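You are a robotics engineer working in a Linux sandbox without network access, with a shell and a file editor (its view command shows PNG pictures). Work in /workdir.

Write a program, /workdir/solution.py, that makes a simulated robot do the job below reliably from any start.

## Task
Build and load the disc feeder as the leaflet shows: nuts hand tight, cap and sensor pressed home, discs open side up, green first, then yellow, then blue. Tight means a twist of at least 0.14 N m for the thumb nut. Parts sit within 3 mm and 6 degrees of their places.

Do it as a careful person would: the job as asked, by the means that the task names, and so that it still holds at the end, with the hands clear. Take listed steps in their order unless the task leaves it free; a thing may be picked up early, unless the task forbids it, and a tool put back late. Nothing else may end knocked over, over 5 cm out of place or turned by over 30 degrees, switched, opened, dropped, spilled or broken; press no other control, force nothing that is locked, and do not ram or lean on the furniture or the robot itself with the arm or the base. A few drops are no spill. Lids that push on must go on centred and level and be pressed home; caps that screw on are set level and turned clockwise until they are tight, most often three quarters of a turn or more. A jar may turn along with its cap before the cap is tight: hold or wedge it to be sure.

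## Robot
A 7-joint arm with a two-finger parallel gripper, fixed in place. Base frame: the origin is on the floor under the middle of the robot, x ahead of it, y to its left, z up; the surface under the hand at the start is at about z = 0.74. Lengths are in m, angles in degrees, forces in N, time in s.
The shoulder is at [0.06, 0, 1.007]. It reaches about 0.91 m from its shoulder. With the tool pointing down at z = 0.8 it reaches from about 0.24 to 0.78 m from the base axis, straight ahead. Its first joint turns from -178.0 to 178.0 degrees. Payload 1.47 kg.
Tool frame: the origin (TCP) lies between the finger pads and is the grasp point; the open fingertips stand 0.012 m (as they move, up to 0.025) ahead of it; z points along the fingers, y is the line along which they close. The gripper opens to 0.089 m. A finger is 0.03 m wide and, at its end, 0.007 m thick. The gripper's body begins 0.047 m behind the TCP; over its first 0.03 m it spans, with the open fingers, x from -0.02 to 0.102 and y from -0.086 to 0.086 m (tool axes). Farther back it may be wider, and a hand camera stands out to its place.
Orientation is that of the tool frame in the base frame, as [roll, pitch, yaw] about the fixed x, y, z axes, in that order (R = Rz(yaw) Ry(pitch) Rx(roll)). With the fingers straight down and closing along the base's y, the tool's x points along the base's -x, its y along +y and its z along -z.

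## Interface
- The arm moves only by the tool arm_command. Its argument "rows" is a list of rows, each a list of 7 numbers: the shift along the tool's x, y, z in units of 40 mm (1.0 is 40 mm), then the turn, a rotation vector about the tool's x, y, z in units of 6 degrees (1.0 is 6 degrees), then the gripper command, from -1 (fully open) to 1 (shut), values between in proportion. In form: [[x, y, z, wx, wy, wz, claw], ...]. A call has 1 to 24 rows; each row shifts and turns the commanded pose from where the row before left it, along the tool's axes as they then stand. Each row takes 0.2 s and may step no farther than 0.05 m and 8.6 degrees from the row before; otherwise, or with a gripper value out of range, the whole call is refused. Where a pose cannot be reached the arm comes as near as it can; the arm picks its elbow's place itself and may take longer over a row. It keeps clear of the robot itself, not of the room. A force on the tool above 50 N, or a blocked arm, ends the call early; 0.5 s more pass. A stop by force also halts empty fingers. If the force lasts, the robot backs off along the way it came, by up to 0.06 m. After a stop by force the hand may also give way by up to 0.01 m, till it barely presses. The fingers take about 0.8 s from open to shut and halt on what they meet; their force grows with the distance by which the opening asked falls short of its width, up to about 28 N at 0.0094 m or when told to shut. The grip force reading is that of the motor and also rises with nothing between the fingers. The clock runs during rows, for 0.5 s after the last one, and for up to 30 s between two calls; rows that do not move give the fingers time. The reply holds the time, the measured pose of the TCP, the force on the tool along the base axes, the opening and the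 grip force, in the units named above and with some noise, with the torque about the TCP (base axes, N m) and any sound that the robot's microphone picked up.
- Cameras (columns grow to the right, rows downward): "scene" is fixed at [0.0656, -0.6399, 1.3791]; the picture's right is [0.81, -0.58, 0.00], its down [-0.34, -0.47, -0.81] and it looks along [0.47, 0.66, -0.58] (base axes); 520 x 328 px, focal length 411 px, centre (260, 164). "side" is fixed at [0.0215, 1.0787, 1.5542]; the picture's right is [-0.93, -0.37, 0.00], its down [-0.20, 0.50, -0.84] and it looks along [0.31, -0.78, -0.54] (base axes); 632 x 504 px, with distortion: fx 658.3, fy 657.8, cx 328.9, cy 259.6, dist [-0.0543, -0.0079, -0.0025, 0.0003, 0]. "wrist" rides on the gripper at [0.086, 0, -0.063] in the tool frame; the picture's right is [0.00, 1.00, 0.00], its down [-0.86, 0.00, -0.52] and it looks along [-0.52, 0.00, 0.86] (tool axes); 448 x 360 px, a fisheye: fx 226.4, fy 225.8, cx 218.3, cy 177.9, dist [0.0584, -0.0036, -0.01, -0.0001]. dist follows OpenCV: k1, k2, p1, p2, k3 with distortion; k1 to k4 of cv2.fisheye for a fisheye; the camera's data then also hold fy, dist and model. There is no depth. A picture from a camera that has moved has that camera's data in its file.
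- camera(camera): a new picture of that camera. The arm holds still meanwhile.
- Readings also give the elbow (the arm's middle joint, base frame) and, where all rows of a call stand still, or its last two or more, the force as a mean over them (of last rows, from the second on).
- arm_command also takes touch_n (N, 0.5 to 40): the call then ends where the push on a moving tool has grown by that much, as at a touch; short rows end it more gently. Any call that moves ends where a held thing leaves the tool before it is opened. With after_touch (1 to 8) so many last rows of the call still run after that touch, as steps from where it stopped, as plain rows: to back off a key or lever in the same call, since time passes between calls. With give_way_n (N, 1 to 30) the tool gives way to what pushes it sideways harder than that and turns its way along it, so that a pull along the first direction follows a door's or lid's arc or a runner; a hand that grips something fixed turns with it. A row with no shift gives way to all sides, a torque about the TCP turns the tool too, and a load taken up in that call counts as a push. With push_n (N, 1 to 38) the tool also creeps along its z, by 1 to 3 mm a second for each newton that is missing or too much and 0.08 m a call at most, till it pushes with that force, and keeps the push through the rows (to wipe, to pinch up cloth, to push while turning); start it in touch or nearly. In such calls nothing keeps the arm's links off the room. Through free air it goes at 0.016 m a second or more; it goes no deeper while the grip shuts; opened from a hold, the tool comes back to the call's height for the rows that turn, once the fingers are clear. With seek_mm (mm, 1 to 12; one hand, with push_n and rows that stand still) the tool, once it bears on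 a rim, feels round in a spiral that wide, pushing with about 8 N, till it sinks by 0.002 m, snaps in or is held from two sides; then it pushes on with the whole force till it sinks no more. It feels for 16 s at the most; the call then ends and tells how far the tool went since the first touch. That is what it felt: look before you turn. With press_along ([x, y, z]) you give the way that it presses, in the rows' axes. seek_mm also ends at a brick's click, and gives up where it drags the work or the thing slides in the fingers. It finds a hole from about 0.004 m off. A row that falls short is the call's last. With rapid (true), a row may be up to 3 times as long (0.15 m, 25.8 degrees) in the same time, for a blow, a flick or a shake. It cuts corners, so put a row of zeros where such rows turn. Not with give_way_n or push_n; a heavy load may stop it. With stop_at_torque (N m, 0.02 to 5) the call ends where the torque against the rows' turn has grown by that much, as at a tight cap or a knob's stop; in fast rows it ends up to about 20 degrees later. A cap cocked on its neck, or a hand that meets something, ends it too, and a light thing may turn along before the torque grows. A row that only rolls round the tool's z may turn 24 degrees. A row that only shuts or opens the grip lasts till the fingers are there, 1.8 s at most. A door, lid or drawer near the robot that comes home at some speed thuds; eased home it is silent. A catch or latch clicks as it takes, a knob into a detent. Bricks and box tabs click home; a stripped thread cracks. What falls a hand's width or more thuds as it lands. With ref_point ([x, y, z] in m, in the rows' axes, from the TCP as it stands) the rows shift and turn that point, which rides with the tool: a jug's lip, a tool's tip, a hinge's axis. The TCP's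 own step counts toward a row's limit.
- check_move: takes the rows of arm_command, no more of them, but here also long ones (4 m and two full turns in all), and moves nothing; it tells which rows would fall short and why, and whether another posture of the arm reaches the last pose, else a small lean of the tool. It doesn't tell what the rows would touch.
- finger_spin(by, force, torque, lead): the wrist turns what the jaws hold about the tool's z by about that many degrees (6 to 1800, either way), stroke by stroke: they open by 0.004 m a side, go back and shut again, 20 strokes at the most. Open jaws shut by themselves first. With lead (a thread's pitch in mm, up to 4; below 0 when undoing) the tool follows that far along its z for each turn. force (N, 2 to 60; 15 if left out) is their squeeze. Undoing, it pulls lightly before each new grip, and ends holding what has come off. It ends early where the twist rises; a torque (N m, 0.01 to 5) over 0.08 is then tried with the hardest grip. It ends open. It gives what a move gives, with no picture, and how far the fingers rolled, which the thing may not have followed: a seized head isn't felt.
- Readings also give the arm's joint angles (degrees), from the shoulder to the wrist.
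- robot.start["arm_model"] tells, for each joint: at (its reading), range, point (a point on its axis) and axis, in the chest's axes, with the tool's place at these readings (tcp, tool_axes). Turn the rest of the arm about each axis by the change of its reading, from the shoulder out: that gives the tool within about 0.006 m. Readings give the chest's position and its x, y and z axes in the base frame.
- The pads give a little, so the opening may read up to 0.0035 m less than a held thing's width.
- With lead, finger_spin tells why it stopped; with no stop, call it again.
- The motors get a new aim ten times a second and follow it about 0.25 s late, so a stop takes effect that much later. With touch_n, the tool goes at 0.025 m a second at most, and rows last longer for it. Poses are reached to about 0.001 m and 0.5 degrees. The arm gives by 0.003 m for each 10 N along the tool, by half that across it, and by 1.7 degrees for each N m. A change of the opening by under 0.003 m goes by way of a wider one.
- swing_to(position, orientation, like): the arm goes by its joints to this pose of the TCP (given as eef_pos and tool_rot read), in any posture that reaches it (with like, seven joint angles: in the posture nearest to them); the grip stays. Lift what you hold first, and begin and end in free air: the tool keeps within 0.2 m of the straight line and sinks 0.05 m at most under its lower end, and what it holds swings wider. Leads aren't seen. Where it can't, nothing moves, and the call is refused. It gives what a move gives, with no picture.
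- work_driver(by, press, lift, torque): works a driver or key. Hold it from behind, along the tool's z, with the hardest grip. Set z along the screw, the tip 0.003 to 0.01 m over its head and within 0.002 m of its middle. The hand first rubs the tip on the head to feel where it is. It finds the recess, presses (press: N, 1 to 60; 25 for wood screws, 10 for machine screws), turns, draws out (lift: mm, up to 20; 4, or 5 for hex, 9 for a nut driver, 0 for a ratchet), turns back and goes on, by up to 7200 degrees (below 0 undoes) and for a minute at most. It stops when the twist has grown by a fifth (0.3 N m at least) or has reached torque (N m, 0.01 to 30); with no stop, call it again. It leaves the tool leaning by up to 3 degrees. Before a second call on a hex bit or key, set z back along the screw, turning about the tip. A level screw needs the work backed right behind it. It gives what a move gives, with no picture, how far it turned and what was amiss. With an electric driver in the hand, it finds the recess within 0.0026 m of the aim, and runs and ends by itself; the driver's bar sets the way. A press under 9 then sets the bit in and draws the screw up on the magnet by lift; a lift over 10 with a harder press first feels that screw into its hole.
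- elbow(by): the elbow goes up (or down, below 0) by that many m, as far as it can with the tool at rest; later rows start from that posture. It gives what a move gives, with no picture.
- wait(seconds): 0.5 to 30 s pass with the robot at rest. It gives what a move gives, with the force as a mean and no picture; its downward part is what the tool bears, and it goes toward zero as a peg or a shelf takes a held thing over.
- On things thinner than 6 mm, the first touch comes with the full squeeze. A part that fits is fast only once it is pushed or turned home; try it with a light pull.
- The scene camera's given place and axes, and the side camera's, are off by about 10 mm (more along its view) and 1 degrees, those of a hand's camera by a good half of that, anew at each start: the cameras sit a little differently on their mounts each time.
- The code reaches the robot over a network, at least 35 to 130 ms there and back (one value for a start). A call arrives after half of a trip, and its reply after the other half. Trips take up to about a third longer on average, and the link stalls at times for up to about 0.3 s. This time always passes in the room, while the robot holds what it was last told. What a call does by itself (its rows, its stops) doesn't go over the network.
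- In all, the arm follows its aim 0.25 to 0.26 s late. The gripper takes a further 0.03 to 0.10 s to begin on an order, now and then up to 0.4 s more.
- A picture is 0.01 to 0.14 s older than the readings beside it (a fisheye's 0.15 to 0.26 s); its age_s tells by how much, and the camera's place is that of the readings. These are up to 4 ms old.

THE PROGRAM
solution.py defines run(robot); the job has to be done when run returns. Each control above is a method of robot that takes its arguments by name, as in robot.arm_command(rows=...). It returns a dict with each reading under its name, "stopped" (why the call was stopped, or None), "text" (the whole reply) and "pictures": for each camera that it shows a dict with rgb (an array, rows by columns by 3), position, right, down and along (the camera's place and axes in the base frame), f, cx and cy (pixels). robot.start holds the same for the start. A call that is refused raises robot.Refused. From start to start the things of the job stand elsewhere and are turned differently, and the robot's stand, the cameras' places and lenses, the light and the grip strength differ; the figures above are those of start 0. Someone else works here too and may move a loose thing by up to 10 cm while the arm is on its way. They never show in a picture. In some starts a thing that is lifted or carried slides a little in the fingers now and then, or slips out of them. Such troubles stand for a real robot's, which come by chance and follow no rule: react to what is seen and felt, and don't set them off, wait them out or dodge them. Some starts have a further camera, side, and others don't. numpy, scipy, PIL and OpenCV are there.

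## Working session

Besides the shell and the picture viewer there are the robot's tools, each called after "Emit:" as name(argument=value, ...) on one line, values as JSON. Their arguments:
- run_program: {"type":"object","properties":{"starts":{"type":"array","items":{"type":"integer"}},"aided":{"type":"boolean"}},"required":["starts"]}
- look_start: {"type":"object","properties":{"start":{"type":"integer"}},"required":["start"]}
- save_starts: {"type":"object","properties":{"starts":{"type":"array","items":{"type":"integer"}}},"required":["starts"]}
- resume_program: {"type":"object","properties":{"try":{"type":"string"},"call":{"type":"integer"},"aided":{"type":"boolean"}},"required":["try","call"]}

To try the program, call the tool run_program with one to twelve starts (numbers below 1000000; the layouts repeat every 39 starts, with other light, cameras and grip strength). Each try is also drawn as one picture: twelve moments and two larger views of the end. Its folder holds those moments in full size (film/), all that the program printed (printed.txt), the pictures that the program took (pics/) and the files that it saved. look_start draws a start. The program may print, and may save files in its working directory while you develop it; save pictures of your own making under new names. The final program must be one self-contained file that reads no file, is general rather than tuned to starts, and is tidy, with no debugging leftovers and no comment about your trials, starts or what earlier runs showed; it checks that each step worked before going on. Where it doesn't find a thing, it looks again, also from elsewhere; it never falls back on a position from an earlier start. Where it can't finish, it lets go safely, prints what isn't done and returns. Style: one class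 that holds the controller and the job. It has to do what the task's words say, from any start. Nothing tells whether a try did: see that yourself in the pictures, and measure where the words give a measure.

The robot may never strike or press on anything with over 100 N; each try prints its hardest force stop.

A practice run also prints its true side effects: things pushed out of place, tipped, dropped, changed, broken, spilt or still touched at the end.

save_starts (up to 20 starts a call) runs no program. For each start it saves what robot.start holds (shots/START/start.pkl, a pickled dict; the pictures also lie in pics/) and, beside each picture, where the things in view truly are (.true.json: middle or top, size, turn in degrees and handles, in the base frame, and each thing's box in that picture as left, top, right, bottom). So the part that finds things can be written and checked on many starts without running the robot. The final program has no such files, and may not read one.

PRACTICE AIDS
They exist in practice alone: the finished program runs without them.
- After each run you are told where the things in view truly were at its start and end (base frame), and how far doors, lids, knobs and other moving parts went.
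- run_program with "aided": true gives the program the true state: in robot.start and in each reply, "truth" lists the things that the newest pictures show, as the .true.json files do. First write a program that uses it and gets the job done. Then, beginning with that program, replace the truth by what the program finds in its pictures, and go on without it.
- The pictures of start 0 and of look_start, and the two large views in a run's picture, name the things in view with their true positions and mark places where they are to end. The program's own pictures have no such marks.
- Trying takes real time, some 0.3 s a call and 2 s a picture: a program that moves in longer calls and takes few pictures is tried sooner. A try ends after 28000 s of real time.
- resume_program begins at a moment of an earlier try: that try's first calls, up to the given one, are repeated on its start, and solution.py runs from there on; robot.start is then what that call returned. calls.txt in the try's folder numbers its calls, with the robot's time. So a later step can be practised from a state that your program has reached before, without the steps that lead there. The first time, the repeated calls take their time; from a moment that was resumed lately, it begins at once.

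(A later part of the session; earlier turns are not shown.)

```bash
cd /workdir && cat dev/src/6_job.py | sed -n 1,420p
```

```text
# ------------------------------------------------------------------------------------------------ job

class Assembler:
    """Controls the arm and does the job.

    A LookupError tells of a mishap after which a step is tried again. A RuntimeError ends the job.
    """

    def __init__(self, robot):
        self.robot = robot
        self.reading = robot.start
        self.aim = self.tool  # the commanded pose
        self.opening = OPEN  # the commanded opening
        self.mount = MOUNT  # the hand camera's pose on the tool
        self.feeder = None
        self.bench_colour = None
        self.leaflet = []  # as (model, pose), like the furniture
        self.furniture = []
        self.places = {}  # the pose of each part
        self.views = []  # close views of the part in work as it now lies
        self.misses = []  # tool poses at which a grip on it has failed
        self.held, self.in_hand, self.width = None, None, None

    # The state of things

    @property
    def tool(self):
        turn = Rotation.from_euler('xyz', self.reading['tool_rot'], degrees=True).as_rotvec(degrees=True)
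        return frame(1000 * np.array(self.reading['eef_pos']), turn)

    @property
    def gap(self):
        return 1000 * self.reading['finger_gap']

    @property
    def bench(self):
        return self.feeder[2, 3]

    def things(self, but=None, leaflet=True):
        """What stands on the bench, as (model, pose)."""
        parts = [(PARTS[name].model, pose) for name, pose in self.places.items() if name not in (but, self.held)]
        return self.furniture + parts + (self.leaflet if leaflet else [])

    def ground(self, but):
        """A function that gives the height of what a part would lie on."""
        return skyline(self.things(but, leaflet=False), self.bench)

    def is_sunk(self, name, pose):
        """Whether a part at this pose would reach into the bench or into another thing."""
        points = apply(pose, PARTS[name].corners)
        return min(points[:, 2].min() - self.bench, clearance(points, self.things(but=name), 0)) < -4

    # Moving

    def move(self, poses, **options):
        """Sends the tool through the poses, a row each. Only a move by feel may stop early."""
        claw = float(np.clip(1 - 2 * self.opening / OPEN, -1, 1))
        for first in range(0, len(poses), 24):
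            batch = [self.aim] + poses[first:first + 24]
            steps = [inverse(a) @ b for a, b in zip(batch, batch[1:])]
            rows = [np.r_[step[:3, 3] / 40, turn_of(step) / 6, claw].round(6).tolist() for step in steps]
            self.reading = self.robot.arm_command(rows=rows, **options)
            error = inverse(self.tool) @ batch[-1]
            early = self.reading['stopped'] or np.linalg.norm(np.r_[error[:3, 3], 2 * turn_of(error)]) > 10
            self.aim = self.tool if early or 'push_n' in options else batch[-1]
            if early and not options:
                raise LookupError(self.reading['stopped'] or 'the arm fell short')
            if early:
                return

    def set_fingers(self, opening):
        self.opening = min(opening, OPEN)
        self.move([self.aim] * 2)

    def align(self, pose, elbow_up=False):
        """Goes to a pose near by. Going by the joints is more exact than going by rows."""
        like = posture(pose) if elbow_up else self.reading['joint angles']
        angles = Rotation.from_matrix(pose[:3, :3]).as_euler('xyz', degrees=True)
        try:
            self.reading = self.robot.swing_to(position=(pose[:3, 3] / 1000).tolist(), orientation=angles.tolist(),
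                                               like=[float(angle) for angle in like])
        except self.robot.Refused:
            self.move(line(self.aim, pose, 10))
        self.aim = self.tool if self.reading['stopped'] else pose
        if self.reading['stopped']:
            raise LookupError(self.reading['stopped'])

    def press(self, rows, **options):
        """Pushes straight down with the tool otherwise at rest."""
        self.move([self.aim] * rows, press_along=(-self.aim[2, :3]).tolist(), **options)

    def travel(self, end, lowest=0):
        """Goes to a pose over and round everything, no higher than need be or than lowest asks."""
        cargo = apply(self.in_hand, PARTS[self.held].corners) if self.held else np.zeros((0, 3))
        gaps = (self.gap,) if self.held else (self.gap, self.opening)
        skylines = [skyline(self.things(leaflet=over), self.bench + lowest, 16) for over in (False, True)]
        routes = []
        for pull in (0, 50, -50, 100, -100, 170, 250):
            way = arc(self.aim, end, pull)
            clouds = [np.vstack([hull(pose, *gaps), apply(pose, cargo)]) for pose in way]
            along = np.cumsum([0] + [distance(a, b) + 2 for a, b in zip(way, way[1:])])
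            own = np.array([pose[2, 3] for pose in way])
            for top_near in skylines:
                heights = own + [(top_near(cloud) - cloud[:, 2]).max() + 10 for cloud in clouds]
                floor = np.r_[own[0], own[1:-1] * (not self.held), own[-1]]
                heights = (np.maximum(heights, floor) - 1.5 * np.abs(along[:, None] - along)).max(1)
                poses = [raised(pose, lift) for pose, lift in zip(way, heights - own)]
                cost = (np.diff(along) @ (1 + (heights[1:] - self.bench) / 40) + np.abs(np.diff(heights)).sum()
                        + 1000 * sum(not in_reach(pose, -5) for pose in poses))
                routes.append((cost, poses, clouds, heights - own))
        needed = min(clearance(clouds[k], self.leaflet, 16) for k in (0, -1)) - 2
        for _, poses, clouds, lifts in sorted(routes, key=lambda route: route[0]):
            if all(clearance(cloud + (0, 0, lift), self.leaflet, 16) > needed for cloud, lift in zip(clouds, lifts)):
                return self.follow(poses, end)
        raise RuntimeError('there is no clear way for the hand')

    def follow(self, poses, end):
        """Rises to a way, follows it and comes down. Where the wrist is near straight, rows might flip it over."""
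        step = 28 if self.held else 42
        rise, across, descent = line(self.aim, poses[0], step), thin_out(poses, step), line(poses[-1], end, 15)
        if min(posture(pose)[5] for pose in rise + across + descent) > 15:
            return self.move(rise + across + descent)
        self.move(rise)
        for pose in across[:-1][1::2] + across[-1:] + descent[:-1][3::4] + [end]:
            self.align(pose, elbow_up=True)

    # Looking

    def look(self):
        self.reading = self.robot.wait(seconds=0.5)
        view = make_view(self.robot.camera(camera='wrist')['pictures']['wrist'], self.tool, self.gap)
        view.pose = view.tool @ self.mount
        return view

    def hover(self, tool, lowest):
        """Opens the empty hand and takes it as near to a pose as reach and room allow, elbow up."""
        outward = level(0, 0, 0, azimuth(tool[:3, 3]))[:3, 0]
        for shift, lift in sorted(product(range(-450, 300, 15), range(0, 240, 20)), key=lambda way: np.hypot(*way)):
            pose = frame(outward * shift + (0, 0, lift)) @ tool
            if in_reach(pose, 5) and clearance(hull(pose, OPEN), self.things(), 13) > 12:
                self.opening = OPEN
                self.travel(pose, lowest)
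                if np.abs(self.reading['joint angles'] - posture(pose)).max() > 15:
                    self.align(pose, elbow_up=True)
                return
        raise RuntimeError('there is no room for the hand')

    def look_at(self, point, twist, tilt, away):
        """A view with the point in its middle and so far away."""
        self.hover(hand(point, azimuth(point) + twist, tilt) @ frame(-apply(MOUNT, (0, 0, away))), 150)
        return self.look()

    def look_from(self, eye, tilt):
        self.hover(hand(eye, azimuth(eye), tilt) @ frame(-MOUNT[:3, 3]), 150)
        return self.look()

    def survey(self):
        """Views of the whole work place."""
        return [self.look_from(apply(self.feeder, (x, y, 390)), tilt)
                for side, y, tilt in ((1, 30, 8), (-1, 120, 36)) for x in side * np.arange(-360, 361, 180)]

    def find_feeder(self):
        """Finds the feeder and calibrates the hand camera on it. Returns a survey."""
        views = [make_view(picture, self.tool if name == 'wrist' else None, self.gap)
                 for name, picture in self.robot.start['pictures'].items()]
        self.move(line(self.aim, raised(self.aim, max(1090 - self.aim[2, 3], 0)), 30))
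        self.align(hand(self.aim[:3, 3], azimuth(self.aim[:3, 3])), elbow_up=True)
        for tilt in (20, 40, None):
            self.feeder = max((search(FEEDER, 17, [view], level(350, 0, 740), (450, 650), np.arange(0, 360, 3),
                                      cell=3.5)[0] for view in views), key=lambda sighting: sighting[0])[1]
            views = self.survey()
            if self.calibrate(views):
                return views
            if tilt:
                views = [self.look_from(apply(level(*SHOULDER, angle), (450, 0, 160)), tilt) for angle in range(-90, 91, 30)]
        raise RuntimeError('the feeder was not found')

    def calibrate(self, views):
        feeder = calibrate(views, self.feeder)
        if feeder is not None:
            self.feeder, self.mount = feeder, inverse(views[0].tool) @ views[0].pose
        return feeder is not None

    def find_furniture(self, views):
        feet = search(LEAFLET_FOOT, 2, views, self.feeder @ level(0, 230, 0), (280, 180), np.arange(-36, 37, 2),
                      painter(self.bench_colour, PAPER), cell=3, count=5)
        found = max((fit(LEAFLET, foot @ level(0, 96.5, 0), views, (20, 10, 0.1, 0.1, 0.1, 2), reaches=(8, 5, 3, 2))
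                     for _, foot in feet), key=lambda result: result.support)
        self.note('leaflet', found.support, (inverse(self.feeder) @ found.pose)[:3, 3])
        self.leaflet = [(LEAFLET, found.pose)] if found.support > 0.3 else []
        self.furniture = [(FEEDER, self.feeder)]
        for model, count in ((DEEP_TRAY, 1), (TRAY, 3)):
            for score, pose in search(model, model.high[2], views, self.feeder, (620, 240), np.arange(-90, 90, 2.5),
                                      screens=self.leaflet, cell=4, count=count):
                if score > 0.77 and all(distance(pose, other) > 150 for _, other in self.furniture):
                    self.furniture.append((model, fit(model, pose, views, (5, 5, 0.1, 0.1, 0.1, 2), reaches=(4, 3)).pose))

    def explore(self):
        """Finds the feeder, the furniture and the parts."""
        views = self.find_feeder()
        ring = [(x, y, 0) for x in range(-200, 201, 8) for y in range(-130, 131, 8) if abs(x) > 170 or abs(y) > 95]
        self.bench_colour = np.median(np.vstack([colours(view, apply(self.feeder, ring)) for view in views]), axis=0)
        self.find_furniture(views)
        close = [self.look_at(apply(self.feeder, (x, -20, 20)), twist, tilt, 235)
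                 for x, twist, tilt in ((0, -90, 0), (-40, 0, 20), (50, 0, -5), (0, 90, 0))]
        if not self.calibrate(views + close):
            raise RuntimeError('the feeder could not be measured')
        self.find_furniture(views)
        for name in sorted(PARTS, key=lambda name: PARTS[name].reversible):
            self.spot_upright(name, views)

    def spot_upright(self, name, views):
        """Searches a survey for a part that stands upright. Notes its place and tells whether it did."""
        part, others, ground, found = PARTS[name], self.things(but=name), self.ground(name), []
        top = 14 if part.model is CYLINDER else 2 * part.core[2]
        for score, pose in search(part.model, top, views, self.feeder @ level(0, 30, 2), (540, 340),
                                  np.arange(0, part.period or 1, 4), painter(self.bench_colour, part.paint),
                                  self.leaflet, count=4):
            pose = raised(pose, ground(pose[:3, 3]) - pose[2, 3])
            if score > 0.28 and pose[2, 3] < self.bench + 15 and clearance(apply(pose, [(0, 0, 9)]), others, 4) > 3:
                best = max((fit(part.model, pose @ level(0, 0, 0, turn), views, (3, 3, 0.5, 0.1, 0.1, 3), others,
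                                reaches=(3, 2, 1.5)) for turn in ((-2, 0, 2) if part.period else (0,))),
                           key=lambda result: result.support)
                found.append((score * best.support, best.pose))
        self.note('spot', name, np.array([rating for rating, _ in found]))
        rating, pose = max(found, key=lambda result: result[0], default=(0, None))
        if rating > part.least:
            self.places[name] = pose
        return rating > part.least

    def spot_fallen(self, name, views, centres):
        """Searches tiles for a part that lies any way up. Notes its place and tells whether it did."""
        part, others, paint = PARTS[name], self.things(but=name), painter(self.bench_colour, PARTS[name].paint)

        def credit(found):
            return np.sqrt(likeness(part.model, found.pose, views, paint, others)) * (not self.is_sunk(name, found.pose))

        rummage = rummager(part.model, part.middle, views, paint, self.ground(name), others)
        tiles = sorted(((rummage(centre, part.flats, 2) + [(0, None)], centre) for centre in centres),
                       key=lambda tile: -tile[0][0][0])
        sightings = [sighting for found, _ in tiles[:8] for sighting in found[:-1]]
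        sightings += [sighting for _, centre in tiles[:4] for sighting in rummage(centre, part.attitudes, 4)]
        results = [fit(part.model, pose, views, (4, 4, 4, 8, 8, 8), others, (5, 3, 2, 1.5), frame(apply(pose, part.middle)))
                   for _, pose in sightings]
        results = [self.settle(name, found.pose, views)
                   for found in sorted(results, key=lambda found: -found.merit * credit(found))[:3]]
        best = max(results, key=lambda found: found.merit * credit(found), default=None)
        self.note('fallen', name, [(round(f.support, 2), round(f.merit), round(credit(f), 2), apply(f.pose, part.middle).round(), round(lean_of(f.pose))) for f in results])
        if best is None or best.support < 0.35 or credit(best) < 0.25:
            return False
        self.places[name] = best.pose
        return True

    def find(self, name):
        """Searches for a part that isn't where it was: first near there, then all over the bench."""
        last = self.places.pop(name, None)
        if last is not None:
            middle = np.r_[last[:2, 3], self.bench + 20]
            self.views = [self.look_at(middle, twist, tilt, 270) for twist, tilt in ((-95, 5), (0, 0), (0, 55), (95, 5))]
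            tiles = [middle[:2] + TILE * np.array(step) for step in product(range(-2, 3), repeat=2)]
            if self.spot_fallen(name, self.views, tiles):
                return
        self.views, views = [], self.survey()
        tiles = [apply(self.feeder, (0, 0, 0))[:2] + TILE * np.array(step) for step in product(range(-12, 13), repeat=2)]
        tiles = [centre for centre in tiles if 150 < radius_of(centre) < 950 and abs(apply(inverse(self.feeder), (*centre, 0))[1]) < 420]
        if not (self.spot_upright(name, views) or self.spot_fallen(name, views, tiles)):
            raise RuntimeError(f'the {name} was not found')

    def settle(self, name, guess, views):
        """The best fit of a part near a guess, flat on the ground if that fits and the right way round."""
        part, others, ground = PARTS[name], self.things(but=name), self.ground(name)

        def lay(start):
            flat, free = (fit(part.model, pose, views, slack, others, (5, 3, 2, 1.5), frame(apply(pose, part.middle)))
                          for pose, slack in ((laid_flat(part, start, ground), (4, 4, 0.3, 0.1, 0.1, 5)),
                                              (start, (4, 4, 3, 4, 4, 5))))
            return free if free.support > flat.support + 0.07 else flat

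        best = max((lay(frame((x, y, 0)) @ guess) for x, y in ((0, 0), (5, 5), (5, -5), (-5, 5), (-5, -5))),
                   key=lambda found: found.merit)
        best = lay(plain_pose(part, best.pose))
        rivals = [lay(best.pose @ twin) for twin in part.twins]
        rival = max((found for found in rivals if not self.is_sunk(name, found.pose)), key=lambda found: found.merit,
                    default=best)
        self.note('settle', name, best.support, best.merit, 'rival', rival.support, rival.merit, 'lean', lean_of(best.pose), lean_of(rival.pose), (best.pose - guess)[:3, 3])
        best = rival if rival.merit > best.merit + 0.04 * abs(best.merit) or self.is_sunk(name, best.pose) else best
        best.pose = plain_pose(part, best.pose)
        return best

    def inspect(self, name):
        """Looks at a loose part from where the hand is, and corrects its place."""
        model = PARTS[name].model
        self.views.append(self.look())
        pose = self.settle(name, self.places[name], self.views).pose
        newest = fit(model, pose, self.views[-1:], np.full(6, 0.01), self.things(but=name), reaches=(1.5,))
        self.note('newest', newest.support)
        if newest.support < 0.33:
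            raise LookupError(f'the {name} is not where it was')
        self.places[name] = pose

    def is_home(self, name):
        """Looks whether a part sits in its place on the feeder."""
        part, goal = PARTS[name], self.feeder @ PARTS[name].goal
        others = self.things(but=name)
        for twist in (None, -70, 70):
            if part.model is DISC:
                view = self.look_from(apply(self.places['tube'], (0, 0, 185)), 10)
            else:
                view = self.look() if twist is None else self.look_at(apply(goal, part.middle), twist, 0, 200)
            found = fit(part.model, goal, [view], (0.5, 0.5, 3, 1, 1, 1), others)
            error = np.r_[(inverse(goal) @ found.pose)[:3, 3], lean_of(found.pose)]
            colour = likeness(part.model, found.pose, [view], painter(self.bench_colour, part.paint), others)
            self.note('home', name, found.support, colour, error)
            if found.support > 0.35 and (colour > 0.05 or not part.fall) and (np.abs(error) < (2, 2, 5 if part.model is DISC else 2.3, 4)).all():
                self.places[name] = goal
                return True
        return False

    # Planning

    def rate(self, name, pose, in_hand, width, spares):
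        """How well the hand fits round a part at a pose, and by how much it best opens there.

        Returns None where it doesn't fit or can't get.
        """
        part, others, tool = PARTS[name], self.things(but=name), pose @ inverse(in_hand)
        back = tool @ frame((0, 0, -way_in(part, in_hand, width)))
        if not (in_reach(tool) and in_reach(back) and in_reach(raised(tool, 70))):
            return None
        options = []
        for spare in spares:
            gap = min(width + spare, OPEN)
            points, opened = hull(tool, width, gap), hull(tool, gap)
            if points[:, 2].min() > self.bench + 1 and clearance(np.r_[points, hull(back, gap)], others, 2) > 1:
                room = min(clearance(opened, [(part.model, pose)], 9), clearance(points + (0, 0, 7), others, 9))
                options += [(room + spare / 50, spare)] if room > 1.5 else []
        if not options:
            return None
        room, spare = max(options)
        doubt = sum(np.linalg.norm(tool[:3, 3] - miss[:3, 3]) < 9 and tool[:3, 1:3].ravel() @ miss[:3, 1:3].ravel() > 1.93
                    for miss in self.misses)
        return room - abs(twist_of(tool)) / 30 - max(stretch(tool) - 620, 0) / 10 - 8 * doubt, spare

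    def plan_grip(self, name):
        """Chooses a grip on a loose part: its pose in the hand, the width and the spare opening."""
        part, place, spares = PARTS[name], self.places[name], (7, 12, 20)
        for fitting in (True, False) if lean_of(place) < 20 else (False,):
            best, choice = -np.inf, None
            for cost, in_hand, width in fitting_grips(part) if fitting else righting_grips(part, place, self.bench):
                rating = self.rate(name, place, in_hand, width, spares) if 20 - cost > best else None
                if rating and 2 * rating[0] - cost > best:
                    if not fitting or self.plan_goal(name, in_hand, width) is not None:
                        best, choice = 2 * rating[0] - cost, (in_hand, width, rating[1])
            if choice:
                return choice
        raise RuntimeError(f'the hand has no room to grip the {name}')

    def plan_goal(self, name, in_hand, width):
        """The pose in which to let a part go on the feeder with this grip, or None if there is none."""
        part, options = PARTS[name], []
        for turn in range(0, 360, part.period or 15):
            goal = self.feeder @ raised(part.goal, part.fall) @ level(0, 0, 0, turn)
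            tool = goal @ inverse(in_hand)
            if abs(tool[2, 1]) < 0.35 and -0.5 < tool[2, 0] < 0.7 and tool[2, 2] < 0:
                rating = self.rate(name, goal, in_hand, width, (9,))
                options += [(rating[0], goal)] if rating else []
        return max(options, key=lambda option: option[0], default=(0, None))[1]

    def plan_parking(self, name):
        """The tool's pose for setting the held part down where it can be gripped again."""
        part, others = PARTS[name], self.things()
        release, options = plan_release(part, self.in_hand, self.width)[1], []
        height_at, *skylines = (skyline(others, self.bench, margin) for margin in (0, 9, 21, 36))
        for spot in apply(self.feeder, list(product(range(-420, 421, 20), range(-160, 201, 20), [0]))):
            spot[2] = height_at(spot)
            for twist in (0, -35, 35, -70, 70) if 270 < radius_of(spot) < 660 and spot[2] < self.bench + 6 else ():
                tool = level(*spot, azimuth(spot) + twist) @ release
                footprint = apply(tool @ self.in_hand, part.corners)
                room = sum(top_near(footprint).max() < spot[2] + 2.5 for top_near in skylines)
                if room and in_reach(tool, 8) and in_reach(raised(tool, 70), 8):
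                    options.append((8 * room + 8 * (spot[2] > self.bench + 2) - distance(tool, self.aim) / 30
                                    - abs(twist) / 15 - abs(radius_of(spot) - 470) / 25, tool))
        for _, tool in sorted(options, key=lambda option: -option[0]):
            if clearance(hull(raised(tool, 7), self.width, min(self.width + 14, OPEN)), others, 8) > 7:
                return tool
        raise RuntimeError(f'there is no room to set the {name} down')

    # Handling

    def pick(self, name):
        """Grips a loose part, measures it in the fingers and lifts it."""
        part = PARTS[name]
        in_hand, width, spare = self.plan_grip(name)
        tool = self.places[name] @ inverse(in_hand)
        if part.model is SENSOR and lean_of(self.places[name]) < 20 and tool[2, 2] < -0.99:
            tool = min((self.places[name] @ inverse(grip) for _, grip, _ in fitting_grips(part)[:2]),
                       key=lambda facing: abs(twist_of(facing)))
        self.hover(tool @ frame((0, 0, -way_in(part, in_hand, width) - 45)), 95)
        self.inspect(name)

        in_hand, width, spare = self.plan_grip(name)
        self.note('grip', in_hand[:3, 3], turn_of(in_hand), width, spare, 'twist', twist_of(self.places[name] @ inverse(in_hand)), 'lean', 180 - lean_of(self.places[name] @ inverse(in_hand)))
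        before, back = self.places[name], frame((0, 0, -way_in(part, in_hand, width)))
        self.opening = min(width + spare, OPEN)
        self.travel(before @ inverse(in_hand) @ back)
        self.inspect(name)
        place = self.places[name]
        if not part.period:
            place = place @ level(0, 0, 0, yaw_of(inverse(place) @ before))
        if np.abs(apply(place, part.corners) - apply(before, part.corners)).max() > 6:
            raise LookupError(f'the {name} lies otherwise than it seemed')

        tool = place @ inverse(in_hand)
        self.misses.append(tool)
        self.align(tool @ back)
        self.move(line(self.aim, tool, 8), touch_n=6)
        if np.linalg.norm((self.tool - tool)[:3, 3]) > 3.5:
            self.move(line(self.aim, tool @ back, 10))
            raise LookupError(f'the fingers met something on the way to the {name}')
```

```bash
cd /workdir && cat dev/src/6_job.py | sed -n 420,625p; cat dev/debug.py; cat dev/sum.sh
```

```text
            raise LookupError(f'the fingers met something on the way to the {name}')
        self.set_fingers(width - 12)
        if abs(self.gap - width) > 3.5:
            self.set_fingers(width + spare)
            self.move(line(self.aim, tool @ back, 10))
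            raise LookupError(f'the fingers missed the {name}')
        self.held, self.width, self.views = name, self.gap, []
        self.in_hand = frame((inverse(self.tool) @ place)[:3, 3] * (1, 0, 1) + in_hand[:3, 3] * (0, 1, 0), turn_of(in_hand))
        view = self.look()
        found = fit(part.model, view.tool @ self.in_hand, [view], (1.5, 0.5, 0.05, 0.1, 0.1, 0.3), self.things(),
                    (3, 1.5, 1.5), self.pads())
        self.note('gripped', found.support, (inverse(view.tool) @ found.pose - self.in_hand)[:3, 3], (self.tool - tool)[:3, 3])
        self.in_hand = inverse(view.tool) @ found.pose
        self.move(line(self.aim, raised(self.aim, 12), 4), touch_n=14)
        if self.reading['stopped']:
            self.release(name, spare)
            raise LookupError(f'the {name} did not come up')
        self.misses.pop()

    def pads(self):
        """An upright frame where the fingers touch the held part, with y the way they close."""
        points, tip = apply(self.in_hand, PARTS[self.held].corners), fingertip(self.width)
        touching = points[(np.abs(points[:, 0]) < 16) & (points[:, 2] < tip) & (np.abs(points[:, 1]) > self.width / 2 - 2)]
        centre = touching.mean(0) if len(touching) else (0, 0, tip - 7)
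        return level(*apply(self.tool, centre), azimuth(self.tool[:3, 3]) + twist_of(self.tool))

    def check_hold(self):
        """Measures how the held part now lies in the fingers. Returns how far it has slid, or None if unseen."""
        view, part, others, pads = self.look(), PARTS[self.held], self.things(), self.pads()
        if abs(self.gap - self.width) > 4:
            raise LookupError(f'the {self.held} has left the fingers')
        rolls = (0, -12, 12) if part.model is CYLINDER else (0,)

        def best_of(turns, slack):
            starts = [pads @ frame((0, 0, -down), turn) @ inverse(pads) @ view.tool @ self.in_hand
                      for down in (0, 3, 6, 9) for turn in turns]
            return max((fit(part.model, start, [view], slack, others, (5, 3, 1.5, 1.5), pads) for start in starts),
                       key=lambda found: found.support)

        steady = best_of([(0, 0, 0)], (0.05, 0.1, 3, 0.05, 0.05, 0.05))
        turned = best_of([(roll, pitch, 0) for roll in rolls for pitch in (0, -7, 7, -14, 14)],
                         (0.2, 0.2, 3, max(rolls) + 0.2, 5, max(rolls) / 4 + 0.2))
        found = turned if turned.support > steady.support + 0.06 else steady
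        for f in (steady, turned): self.note('hold', f.support, (inverse(view.tool) @ f.pose - self.in_hand)[:3, 3], turn_of(inverse(view.tool) @ f.pose @ inverse(self.in_hand)), '<' if f is found else '')
        if found.support < 0.3:
            return None
        before, self.in_hand = self.in_hand, inverse(view.tool) @ found.pose
        return np.abs(apply(self.in_hand, part.corners) - apply(before, part.corners)).max()

    def release(self, name, spare):
        """Opens the fingers and draws them back."""
        self.places[name], back = self.tool @ self.in_hand, way_in(PARTS[name], self.in_hand, self.width)
        self.held = None
        self.set_fingers(self.width + spare)
        self.move(line(self.aim, self.aim @ frame((0, 0, -back)), 10))

    def park(self, name):
        """Sets the held part down, as near to upright as the hand can turn it."""
        tool = self.plan_parking(name)
        self.travel(raised(tool, 18))
        if (self.check_hold() or 0) > 1:
            tool = self.plan_parking(name)
            self.travel(raised(tool, 18))
        self.note('park', tool[:3, 3], 'lean', 180 - lean_of(tool), 'part lean', lean_of(tool @ self.in_hand))
        self.move(line(self.aim, raised(tool, -1), 4), touch_n=3)
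        self.release(name, 14)
        self.places[name] = plain_pose(PARTS[name], laid_flat(PARTS[name], self.places[name], self.ground(name)))

    def bring(self, name):
        """Carries the held part to just over its seat. Returns its goal, or None if the grip won't do."""
        entry = PARTS[name].entry
        for height in (15, 3, 3, 3, 3):
            goal = self.plan_goal(name, self.in_hand, self.width)
            if goal is None:
                return None
            tool = raised(goal, entry + height) @ inverse(self.in_hand)
            if height > 3 or np.linalg.norm(turn_of(inverse(self.aim) @ tool)) > 20:
                self.travel(raised(tool, 15 - height))
            if height == 3:
                self.align(tool)
            slid = self.check_hold()
            if slid is None:
                return None
            if height == 3 and slid < 1:
                return goal
        return None

    def seat(self, name, goal):
        """Feeds the held part onto its seat by feel. Returns whether it got there."""
        part = PARTS[name]

        def height():
            return (self.tool @ self.in_hand - goal)[2, 3] - (5.6 if part.model is NUT else 0)

        if part.model is DISC:
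            self.move(line(self.aim, goal @ inverse(self.in_hand), 4), touch_n=4)
        else:
            self.press(6 + part.entry // 2, push_n=6)
        snapped = 'snap' in self.reading['text']
        self.note('seat', (self.tool @ self.in_hand - goal)[:3, 3], snapped)
        if abs(self.gap - self.width) < 4 and (height() > 1.5 or part.snaps and not snapped):
            self.press(6, push_n=25 if part.snaps else 8, seek_mm=3)
            snapped = 'snap' in self.reading['text']
            self.note('seek', (self.tool @ self.in_hand - goal)[:3, 3], snapped)
        if abs(self.gap - self.width) > 4:
            raise LookupError(f'the {name} has left the fingers')
        return snapped if part.snaps else height() < 1.5

    def tighten(self, name):
        """Screws down a nut that sits on its stud. Returns whether it came tight."""
        stud = apply(self.feeder @ PARTS[name].goal, (0, 0, 3 + fingertip(22)))
        self.set_fingers(32)
        self.travel(hand(stud + (0, 0, 25), azimuth(stud)))
        for height in (6, 3, 1, 0, 0, 0):
            self.align(hand(stud + (0, 0, height), azimuth(stud) + twist_of(self.aim)))
            self.reading = self.robot.finger_spin(by=1440, force=25, torque=0.2, lead=1.0)
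            self.aim, self.opening = self.tool, self.gap
            self.note('spun', self.tool[:3, 3] - stud, self.reading['text'].split('\n')[-1][:200])
            if self.reading['stopped']:
                break
        tight = 'twist' in (self.reading['stopped'] or '')
        self.move(line(self.aim, raised(self.aim, 30), 10))
        self.move(line(self.aim, self.aim @ frame(turn=(0, 0, -self.reading['joint angles'][6])), 10))
        return tight

    def put(self, name):
        """Fits the held part and lets it go. Returns False if it has to be gripped anew."""
        for _ in range(2):
            goal = self.bring(name)
            if goal is None:
                break
            if self.seat(name, goal):
                self.release(name, 9)
                return True
            self.move(line(self.aim, raised(goal, PARTS[name].entry + 15) @ inverse(self.in_hand), 8))
        return False

    def recover(self, name):
        """Takes stock after a mishap."""
        self.reading = self.robot.wait(seconds=0.5)
        self.aim = self.tool
        if self.held and abs(self.gap - self.width) > 4:
            self.places[name], self.held = self.tool @ self.in_hand, None
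        self.align(raised(self.aim, 30))
        self.align(self.aim, elbow_up=True)

    def install(self, name):
        """Gets a part into its place, wherever it lies and whatever befalls it on the way."""
        part, lost = PARTS[name], name not in self.places
        fast = not (part.snaps or part.model is NUT)
        self.views, self.misses, trouble = [], [], False
        for _ in range(16):
            try:
                if trouble:
                    self.recover(name)
                    lost, trouble = not self.held, False
                if lost:
                    over_seat = name in self.places and distance(self.places[name], self.feeder @ part.goal) < 25
                    if fast and over_seat and self.is_home(name):
                        return
                    self.find(name)
                    lost = False
                if not self.held:
                    self.pick(name)
                if not self.put(name):
                    self.park(name)
                    continue
                fast = part.model is not NUT or self.tighten(name)
                self.opening = OPEN
                self.move(line(self.aim, raised(self.aim, 25), 12))
                if fast and self.is_home(name):
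                    return
                lost = True
            except LookupError as mishap:
                print(f'{name}: {mishap}')
                self.note('MISHAP', name, mishap)
                trouble = True
        raise RuntimeError(f'the {name} could not be fitted')

    def withdraw(self):
        """Sets down what is still held, and takes the hand clear."""
        try:
            if self.held:
                self.park(self.held)
        except (LookupError, RuntimeError):
            if abs(self.gap - self.width) < 4:
                self.move(line(self.aim, raised(self.aim, self.bench - self.aim[2, 3]), 8), touch_n=3)
            self.set_fingers(self.width + 14)
        self.move(line(self.aim, raised(self.aim, 70), 20), touch_n=15)

    def work(self):
        left = list(PARTS)
        try:
            self.explore()
            while left:
                self.install(left[0])
                left.pop(0)
        except (LookupError, RuntimeError) as trouble:
            print(f'Stopped: {trouble}. Not fitted: {", ".join(left)}.')
        else:
            print('The feeder is built and loaded.')
        self.withdraw()


def run(robot):
    Assembler(robot).work()

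# ---- dev tail
import pickle as _pk, time as _time, traceback as _tb, sys as _sys
np.set_printoptions(precision=2, suppress=True, linewidth=260)
_V = []; _LOG = open('log.txt', 'w')
_DROPS = DROPSET
def _log(*w):
    print(*[('%.2f' % x if isinstance(x, (float, np.floating)) else x) for x in w], file=_LOG, flush=True)
def _note(self, *w): _log('  #', *[str(x).replace('np.float64', '').replace('np.float32', '').replace('array', '') if isinstance(x, list) else x for x in w])
Assembler.note = _note
def _fk(M, q):
    T = np.eye(4)
    for pt, ax, at, a in zip(M['point'], M['axis'], M['at'], q):
        T = T @ about(1e3 * np.array(pt), frame(turn=np.array(ax) * (a - at)))
    return apply(T, 1e3 * np.array(M['tcp']))
def _dev(M, q0, q1):
    P = np.array([_fk(M, q0 + (q1 - q0) * t) for t in np.linspace(0, 1, 9)]); d = P - np.linspace(P[0], P[-1], 9)
    return 'dev %.0f dz %.0f' % (np.linalg.norm(d, axis=1).max(), d[:, 2].min())
def _wrap_robot(robot):
    class R:
        Refused = robot.Refused; start = robot.start; n = 0; truth = None; q = np.array(robot.start['joint angles'])
        def __getattr__(s, k):
            f = getattr(robot, k)
            def g(**a):
                R.n += 1; who = _sys._getframe(1); chain = []
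                while who and len(chain) < 3:
                    if who.f_code.co_name not in ('move', '<listcomp>', '_travel2', '_install2'): chain.append(who.f_code.co_name)
                    who = who.f_back
                try: r = f(**a)
                except robot.Refused as e: _log(R.n, k, 'REFUSED', e); raise
                if k == 'camera': R.truth = r.get('truth')
                if k not in ('camera', 'wait', 'check_move'):
                    q = np.array(r['joint angles']); dev = _dev(robot.start['arm_model'], R.q, q) if k == 'swing_to' else ''; R.q = q
                    _log(R.n, '<'.join(chain), len(a.get('rows', [])) or '', {x: y for x, y in a.items() if x not in ('rows', 'position', 'orientation', 'like', 'press_along')} or '',
                         np.round(np.array(r['eef_pos']) * 1e3, 1), 'F', np.array(r['contact_force']), 'gap %.1f' % (r['finger_gap'] * 1e3), 'J', np.round(r['joint angles']).astype(int), ('STOP ' + r['stopped']) if r['stopped'] else '',
                         'SHORT' if 'out of reach' in r['text'] else '', dev, *[l for l in r['text'].split('\n') if 'sound' in l.lower() or 'heard' in l.lower()])
                return r
            return g
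    return R()
_look = Assembler.look
def _look2(self):
    v = _look(self); v.number = len(_V); who = _sys._getframe(1); chain = []
    while who and len(chain) < 3:
        if who.f_code.co_name != '<listcomp>': chain.append(who.f_code.co_name)
        who = who.f_back
    _V.append(dict(view=v, who=chain[0], chain=chain, held=self.held, in_hand=self.in_hand, width=self.width, places=dict(self.places), feeder=self.feeder, bench=self.bench_colour, name=getattr(self, '_name', None),
                   furniture=[([k for k, m in globals().items() if m is a and k.isupper()][0], p) for a, p in self.furniture + self.leaflet], truth=self.robot.truth))
    _log('  view', v.number, '<'.join(chain)); return v
Assembler.look = _look2
_install = Assembler.install
def _install2(self, name):
    self._name = name; _log('== install', name, 'cpu %.0f' % _time.process_time())
    if not _DROPS: return _install(self, name)
    try: _install(self, name)
    except RuntimeError as e:
        _log('FATAL', name, e); print('FATAL', name, e)
        if self.held: self.withdraw(); self.held = None
        if name in ('bridge', 'tube', 'pusher'): raise
Assembler.install = _install2
_travel = Assembler.travel
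_RNG = None
def _travel2(self, end, lowest=0):
    global _RNG
    if _RNG is None: _RNG = np.random.default_rng(int(abs(self.robot.start['eef_pos'][0]) * 1e4 + abs(self.robot.start['contact_force'][0]) * 1e3) + SEED)
    if self.held not in _DROPS: return _travel(self, end, lowest)
    _DROPS.remove(self.held); move = self.move
    def cut(poses, **o):
        del self.move
        n = int(_RNG.uniform(0.15, 1.0) * len(poses)) + 1
        move(poses[:n]); o = self.opening; _log('  # FORCED DROP', self.held, 'height', (self.tool @ self.in_hand)[2, 3] - self.bench, (inverse(self.feeder) @ self.tool)[:3, 3])
        self.opening = min(self.width + 8, OPEN); move(poses[n:n + 2] or [self.aim]); move([self.aim] * 2); self.set_fingers(o)
        raise LookupError('forced drop')
    self.move = cut
    return _travel(self, end, lowest)
Assembler.travel = _travel2
_run = run
def run(robot):
    t = _time.process_time()
    try: _run(_wrap_robot(robot))
    except Exception: _log(_tb.format_exc()); print(_tb.format_exc()[-600:])
    finally:
        for r in _V: r['view'] = SimpleNamespace(**dict(vars(r['view']), image=np.clip(r['view'].image + .5, 0, 255).astype(np.uint8)))
        _pk.dump(_V, open('views.pkl', 'wb')); _log('cpu', _time.process_time() - t)
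#!/bin/sh
# short account of runs: sum.sh 013
for d in /workdir/runs/$1*; do echo "== $(basename $d) $(tail -1 $d/log.txt)"; grep "STOP\|REFUSED\|Error\|moved\|not found\|not in the\|heard: [^s]" $d/log.txt | grep -v "rose to the torque\|it sank and bears" | sed 's/; the commanded.*//;s/ F \[[^]]*\]//' | cut -c1-170; done
```

```bash
cd /workdir && cat dev/src/1_geometry.py dev/src/2_shapes.py
```

```text
"""Builds and loads the disc feeder.

The hand camera finds the feeder and the parts by laying edge models on its pictures. Each part is
gripped upright, measured in the fingers, fed onto its seat by feel and checked in a picture. A part
that is out of reach or has fallen over is first stood upright on a tray.

Lengths are in mm and angles in degrees. A pose is a 4 x 4 matrix. Every thing has its origin at the
middle of its foot. The feeder's x runs along the channel, from the post toward the sensor.
"""
from functools import lru_cache
from itertools import product
from types import SimpleNamespace

import cv2
import numpy as np
from scipy import fft
from scipy.optimize import least_squares
from scipy.spatial import cKDTree
from scipy.spatial.transform import Rotation


# ---------------------------------------------------------------------------------------------- poses

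def frame(shift=(0, 0, 0), turn=(0, 0, 0)):
    """The pose with this origin and this rotation vector."""
    pose = np.eye(4)
    pose[:3, :3] = cv2.Rodrigues(np.radians(np.array(turn, float)))[0]
    pose[:3, 3] = shift
    return pose


def level(x, y, z, yaw=0.0):
    return frame((x, y, z), (0, 0, yaw))


def inverse(pose):
    return np.linalg.inv(pose)


def apply(pose, points):
    return np.asarray(points, float) @ pose[:3, :3].T + pose[:3, 3]


def turn_of(pose):
    return Rotation.from_matrix(pose[:3, :3]).as_rotvec(degrees=True)


def yaw_of(pose):
    return np.degrees(np.arctan2(pose[1, 0] - pose[0, 1], pose[0, 0] + pose[1, 1]))


def lean_of(pose):
    """How far the pose's z is from straight up."""
    return np.degrees(np.arccos(np.clip(pose[2, 2], -1, 1)))


def righting(direction):
    """The least turn that makes a unit vector point straight up."""
    axis = np.array([direction[1], -direction[0] + 1e-12, 0])
    return frame(turn=axis / np.linalg.norm(axis) * np.degrees(np.arccos(np.clip(direction[2], -1, 1))))


def about(point, change):
    """A change of pose made about a point instead of the origin."""
    return frame(point) @ change @ frame(-np.asarray(point))


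def wrap(angle):
    return (angle + 180) % 360 - 180


def distance(a, b):
    """The level distance between two poses."""
    return np.hypot(*(a[:2, 3] - b[:2, 3]))


def raised(pose, height):
    return frame((0, 0, height)) @ pose


def spread_over(points, count):
    """So many of the points, taken evenly through the list."""
    return points[np.linspace(0, len(points) - 1, count).astype(int)]


# --------------------------------------------------------------------------------------------- shapes

NO_EDGES = np.zeros((0, 6))


def stroke(start, end):
    """Points along a straight edge, each with the edge's direction: rows of six numbers."""
    start, end = np.array(start, float), np.array(end, float)
    length = np.linalg.norm(end - start)
    count = int(np.clip(length / 1.2, 1, 150))
    points = start + (end - start) * (np.arange(count)[:, None] + 0.5) / count
    return np.c_[points, np.tile((end - start) / max(length, 1e-9), (count, 1))]


def loop(corners, z):
    return np.vstack([stroke((*a, z), (*b, z)) for a, b in zip(corners, corners[1:] + corners[:1])])


def circle(x, y, radius, z):
    angle = np.linspace(0, 2 * np.pi, max(16, int(5 * radius)), endpoint=False)
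    cos, sin = np.cos(angle), np.sin(angle)
    return np.c_[x + radius * cos, y + radius * sin, z + 0 * cos, -sin, cos, 0 * cos]


def rectangle(x0, x1, y0, y1):
    return [(x0, y0), (x1, y0), (x1, y1), (x0, y1)]


def moved(pose, edges):
    return np.c_[apply(pose, edges[:, :3]), edges[:, 3:] @ pose[:3, :3].T]


def solid(pose, half, is_round, bore, edges):
    """A box or a cylinder about its own z, perhaps with a bore along that axis."""
    return SimpleNamespace(pose=pose, inward=inverse(pose), half=np.array(half, float), is_round=is_round,
                           bore=bore, edges=edges)


def block(x0, x1, y0, y1, z0, z1, bore=0, outline=None):
    outline = rectangle(x0, x1, y0, y1) if outline is None else outline
    edges = [NO_EDGES] + [stroke((*corner, z0), (*corner, z1)) for corner in outline]
    if outline:
        edges += [loop(outline, z0), loop(outline, z1)]
    return solid(frame(((x0 + x1) / 2, (y0 + y1) / 2, (z0 + z1) / 2)),
                 (abs(x1 - x0) / 2, abs(y1 - y0) / 2, (z1 - z0) / 2), False, bore, np.vstack(edges))


def peg(x, y, radius, z0, z1, bore=0, rims=None):
    """An upright cylinder. Its rims, as (radius, z), are its edges."""
    rims = [(r, z) for r in (radius, bore) if r for z in (z0, z1)] if rims is None else rims
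    return solid(frame((x, y, (z0 + z1) / 2)), (radius, radius, (z1 - z0) / 2), True, bore,
                 np.vstack([NO_EDGES] + [circle(x, y, r, z) for r, z in rims]))


def rod(x0, x1, z, radius):
    return solid(frame(((x0 + x1) / 2, 0, z), (0, 90, 0)), (radius, radius, (x1 - x0) / 2), True, 0, NO_EDGES)


def surface_of(part, spacing):
    """Points all over a solid."""
    cube = np.stack(np.meshgrid(*[np.linspace(-1, 1, int(2 * h / spacing) + 2) for h in part.half]), -1)
    cube = cube[np.abs(cube).max(-1) == 1]
    if part.is_round:
        cube[:, :2] /= np.maximum(np.hypot(cube[:, 0], cube[:, 1]), 1)[:, None]
    points = cube * part.half
    return apply(part.pose, points[np.hypot(points[:, 0], points[:, 1]) >= part.bore])


def shape(solids, marks=(), clear=False, spacing=2.0):
    """A model made of solids. Marks are further edges; a clear thing hides nothing."""
    skin = np.random.default_rng(0).permutation(np.vstack([surface_of(part, spacing) for part in solids]))
    return SimpleNamespace(solids=solids, edges=np.vstack([part.edges for part in solids] + list(marks)),
                           skin=skin, clear=clear, low=skin.min(0), high=skin.max(0),
                           reach=np.linalg.norm(skin, axis=1).max())


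def outline_from(model, eye):
    """The model's edges with the sides of its round solids as they are seen from this point."""
    edges = [model.edges]
    for part in model.solids:
        if part.is_round:
            x, y, _ = apply(part.inward, eye)
            radius, _, half = part.half
            spread = np.arccos(min(radius / max(np.hypot(x, y), 1e-6), 1))
            for angle in np.arctan2(y, x) + np.array([spread, -spread]) if spread else ():
                foot = radius * np.cos(angle), radius * np.sin(angle)
                edges.append(moved(part.pose, stroke((*foot, -half), (*foot, half))))
    return np.vstack(edges)


def hides(model, points, eye, margin=-0.15):
    """Which of the points the model hides from the eye, all in the model's frame."""
    hidden = np.zeros(len(points), bool)
    for part in [] if model.clear else model.solids:
        start = apply(part.inward, points)
        ray = apply(part.inward, eye) - start + 1e-9
        half = part.half + margin
        bounds = np.stack([(-half - start) / ray, (half - start) / ray])
        enter, leave = np.maximum(bounds.min(0).max(1), 0), np.minimum(bounds.max(0).min(1), 1)
        if part.is_round:
            square = (ray[:, :2] ** 2).sum(1)
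            middle = -(start[:, :2] * ray[:, :2]).sum(1) / square
            chord = np.sqrt(np.maximum(middle ** 2 - ((start[:, :2] ** 2).sum(1) - half[0] ** 2) / square, 0))
            enter, leave = np.maximum(enter, middle - chord), np.minimum(leave, middle + chord)
        hit = enter < leave
        if part.bore:
            widest = np.maximum(*[np.hypot(*(start + ray * t[:, None])[:, :2].T) for t in (enter, leave)])
            hit &= widest > part.bore - margin
        hidden |= hit
    return hidden


def gap_to(model, points):
    """The distance from each point to the model, below zero inside it."""
    least = np.full(len(points), np.inf)
    for part in model.solids:
        local = np.abs(apply(part.inward, points))
        radial = np.hypot(local[:, 0], local[:, 1])
        if part.is_round:
            local = np.c_[radial, radial * 0, local[:, 2]]
        beyond = local - part.half
        gap = np.linalg.norm(np.maximum(beyond, 0), axis=1) + np.minimum(beyond.max(1), 0)
        least = np.minimum(least, np.maximum(gap, part.bore - radial) if part.bore else gap)
    return least


def clearance(points, things, limit):
    """The least distance from the points to the things (model, pose), up to limit."""
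    for model, pose in things:
        local = apply(inverse(pose), points)
        local = local[((local > model.low - limit) & (local < model.high + limit)).all(1)]
        if len(local):
            limit = min(limit, gap_to(model, local).min())
    return limit


def skyline(things, floor, margin=0):
    """A function that gives the greatest height within the margin round each point."""
    def cells(points):
        return tuple(np.clip(points[..., axis] / 3 + 400, 0, 799).astype(int) for axis in (0, 1))

    heights = np.full((800, 800), floor, np.float32)
    for model, pose in things:
        points = apply(pose, model.skin)
        np.maximum.at(heights, cells(points), points[:, 2].astype(np.float32))
    heights = cv2.dilate(heights, cv2.getStructuringElement(cv2.MORPH_ELLIPSE, (2 * (margin // 3) + 1,) * 2))
    return lambda points: heights[cells(points)]


POST_X, STUD_X, STUD_Y = -133.9, 57.3, 49.05

FEEDER = shape(
    [block(-148.3, 148.3, -64.5, 64.5, 0, 13.9),
     block(-41.8, -36.1, -28.7, 28.7, 13.9, 21, outline=[]), block(143.3, 149.2, -28.7, 28.7, 13.9, 21, outline=[]),
     peg(POST_X, 0, 6.9, 13.9, 38), peg(POST_X, 0, 4, 38, 54.6),
     peg(117.2, 46.17, 3.75, 13.9, 21.5), peg(133, 46.17, 2.56, 13.9, 21.5)]
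    + [block(x - 6.8, x + 6.8, -11.8, 11.8, 13.9, 29.3) for x in (-113.85, -56.06)]
    + [block(-41.8, 149.2, side * 21.9, side * 28.7, 13.9, 21, outline=[]) for side in (-1, 1)]
    + [block(28.4, 85.7, side * 21.9, side * 62.7, 13.9, 40.4) for side in (-1, 1)]
    + [block(-90, -67, side * 64.5, side * 86, 0, 6, outline=[]) for side in (-1, 1)]
    + [peg(STUD_X, side * STUD_Y, 3, 40.4, 63.8) for side in (-1, 1)],
    [loop(rectangle(-83.8, -14.1, -54.85, -41.2), 14.2)]
    + [loop(wall, z) for wall in (rectangle(-41.8, 149.2, -28.7, 28.7), rectangle(-36.1, 143.3, -21.9, 21.9))
       for z in (13.9, 21)])
PUSHER = shape([block(-33, 33, -20.8, 20.8, 0, 23.5,
                      outline=[(-33, -20.8), (33, -20.8), (33, -12), (29, 0), (33, 12), (33, 20.8), (-33, 20.8)]),
                peg(-19, 0, 3.8, 23.5, 36.5)])
CYLINDER = shape([block(x0, x1, -11.8, 11.8, 0.2, 24.2) for x0, x1 in ((-42.5, -29.8), (15.3, 27.7))]
                 + [block(-48, -42.5, -5, 5, 7.5, 16.4, outline=[]), rod(-29.8, 15.3, 12, 10.5), rod(27.7, 47, 12, 3)]
                 + [peg(x, 0, 9.6, 7.5, 16.4, bore=4.4) for x in (-56.5, 56.5)]
                 + [peg(x, 0, 4.2, 24.2, 35, rims=[(4.2, 33.4), (4.2, 35), (2.2, 35)]) for x in (-36.3, 21.6)])
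BRIDGE = shape([block(-29.1, 29.1, -63, 63, 0, 7, bore=21.4, outline=[]),
                block(-29.1, 29.1, -63, 63, 7, 16, bore=26.8, outline=[])],
               [block(-29.1, 29.1, -63, 63, 0, 16).edges, circle(0, 0, 26.8, 16), circle(0, 0, 21.4, 0)]
               + [circle(0, y, 3.35, z) for y in (-STUD_Y, STUD_Y) for z in (0, 16)])
SENSOR = shape([block(-16, 16, -10, 10, 0, 34)],
               [moved(frame(turn=(90, 0, 0)), loop(rectangle(-10, 10, 11, 25.6), 10)),
                circle(-7.9, 0, 4, 0), circle(7.9, 0, 2.8, 0)])
CAP = shape([peg(0, 0, 8, 0, 13, rims=[(4.2, 0), (8, 0), (8, 13)]), peg(0, 0, 6.6, 13, 14.6, rims=[(6.6, 14.6)])])
NUT = shape([peg(0, 0, 10.8, 0, 11.9, bore=3.2)])
TUBE = shape([peg(0, 0, 25.1, 0, 79.7, bore=21.3)], clear=True)
DISC = shape([peg(0, 0, 19.8, 0.5, 24, bore=15.2, rims=[(19.8, 0.5), (19.8, 24), (15.2, 24), (15.2, 4.8)]),
              peg(0, 0, 15.5, 0.5, 4.8, rims=[])])
LEAFLET = shape([solid(frame((0, side * 47, 132), (side * 20, 0, 0)), (210, 1.5, 141), False, 0, NO_EDGES)
                 for side in (-1, 1)],
                [loop(rectangle(-210, 210, -96.5, 96.5), 0.5)]
                + [stroke((x, y, 0.5), (x, 0, 265)) for x in (-210, 210) for y in (-96.5, 96.5)], spacing=8)
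LEAFLET_FOOT = shape([block(-210, 210, 0, 14, -4, 2, outline=[])], [stroke((-210, 0, 2), (210, 0, 2))])


def tray(length, width, height):
    x, y = length / 2, width / 2
    return shape([block(-x, x, -y, y, 0, 4, outline=[])]
                 + [block(side * (x - 5), side * x, -y, y, 0, height, outline=[]) for side in (-1, 1)]
                 + [block(-x, x, side * (y - 5), side * y, 0, height, outline=[]) for side in (-1, 1)],
                 [loop(rectangle(1 - x, x - 1, 1 - y, y - 1), height)])


TRAY, DEEP_TRAY = tray(200, 280, 12), tray(220, 280, 30)


def fingertip(gap):
    """How far the fingertips stand ahead of the TCP."""
    return np.sqrt(57 ** 2 - (gap / 2 - 9) ** 2) - 31.8


@lru_cache(None)
def fingers(gap):
    """The fingers with their links at this opening, in the tool's frame."""
    tip, inner = fingertip(gap), gap / 2
    return shape([block(-x, x, side * (inner + y0), side * (inner + y1), tip - back, tip - front, outline=[])
                  for side in (-1, 1) for x, y0, y1, front, back in
                  ((15, 0, 7, 0, 38), (15, 0, 12, 12, 45), (17, -4, 19, 38, 70), (15, 19, 42, 58, 88))], spacing=6)


PALM = shape([block(-20, 20, -52, 52, -77, -47), block(-38, 38, -56, 56, -150, -77), block(-54, -38, -22, 22, -125, -77),
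              block(68, 104, -19, 19, -85, -47), block(38, 84, -10, 10, -125, -70), peg(0, 0, 48, -295, -150)],
             spacing=14)
FOREARM = shape([rod(-200, 30, 0, 46)], spacing=22)
```

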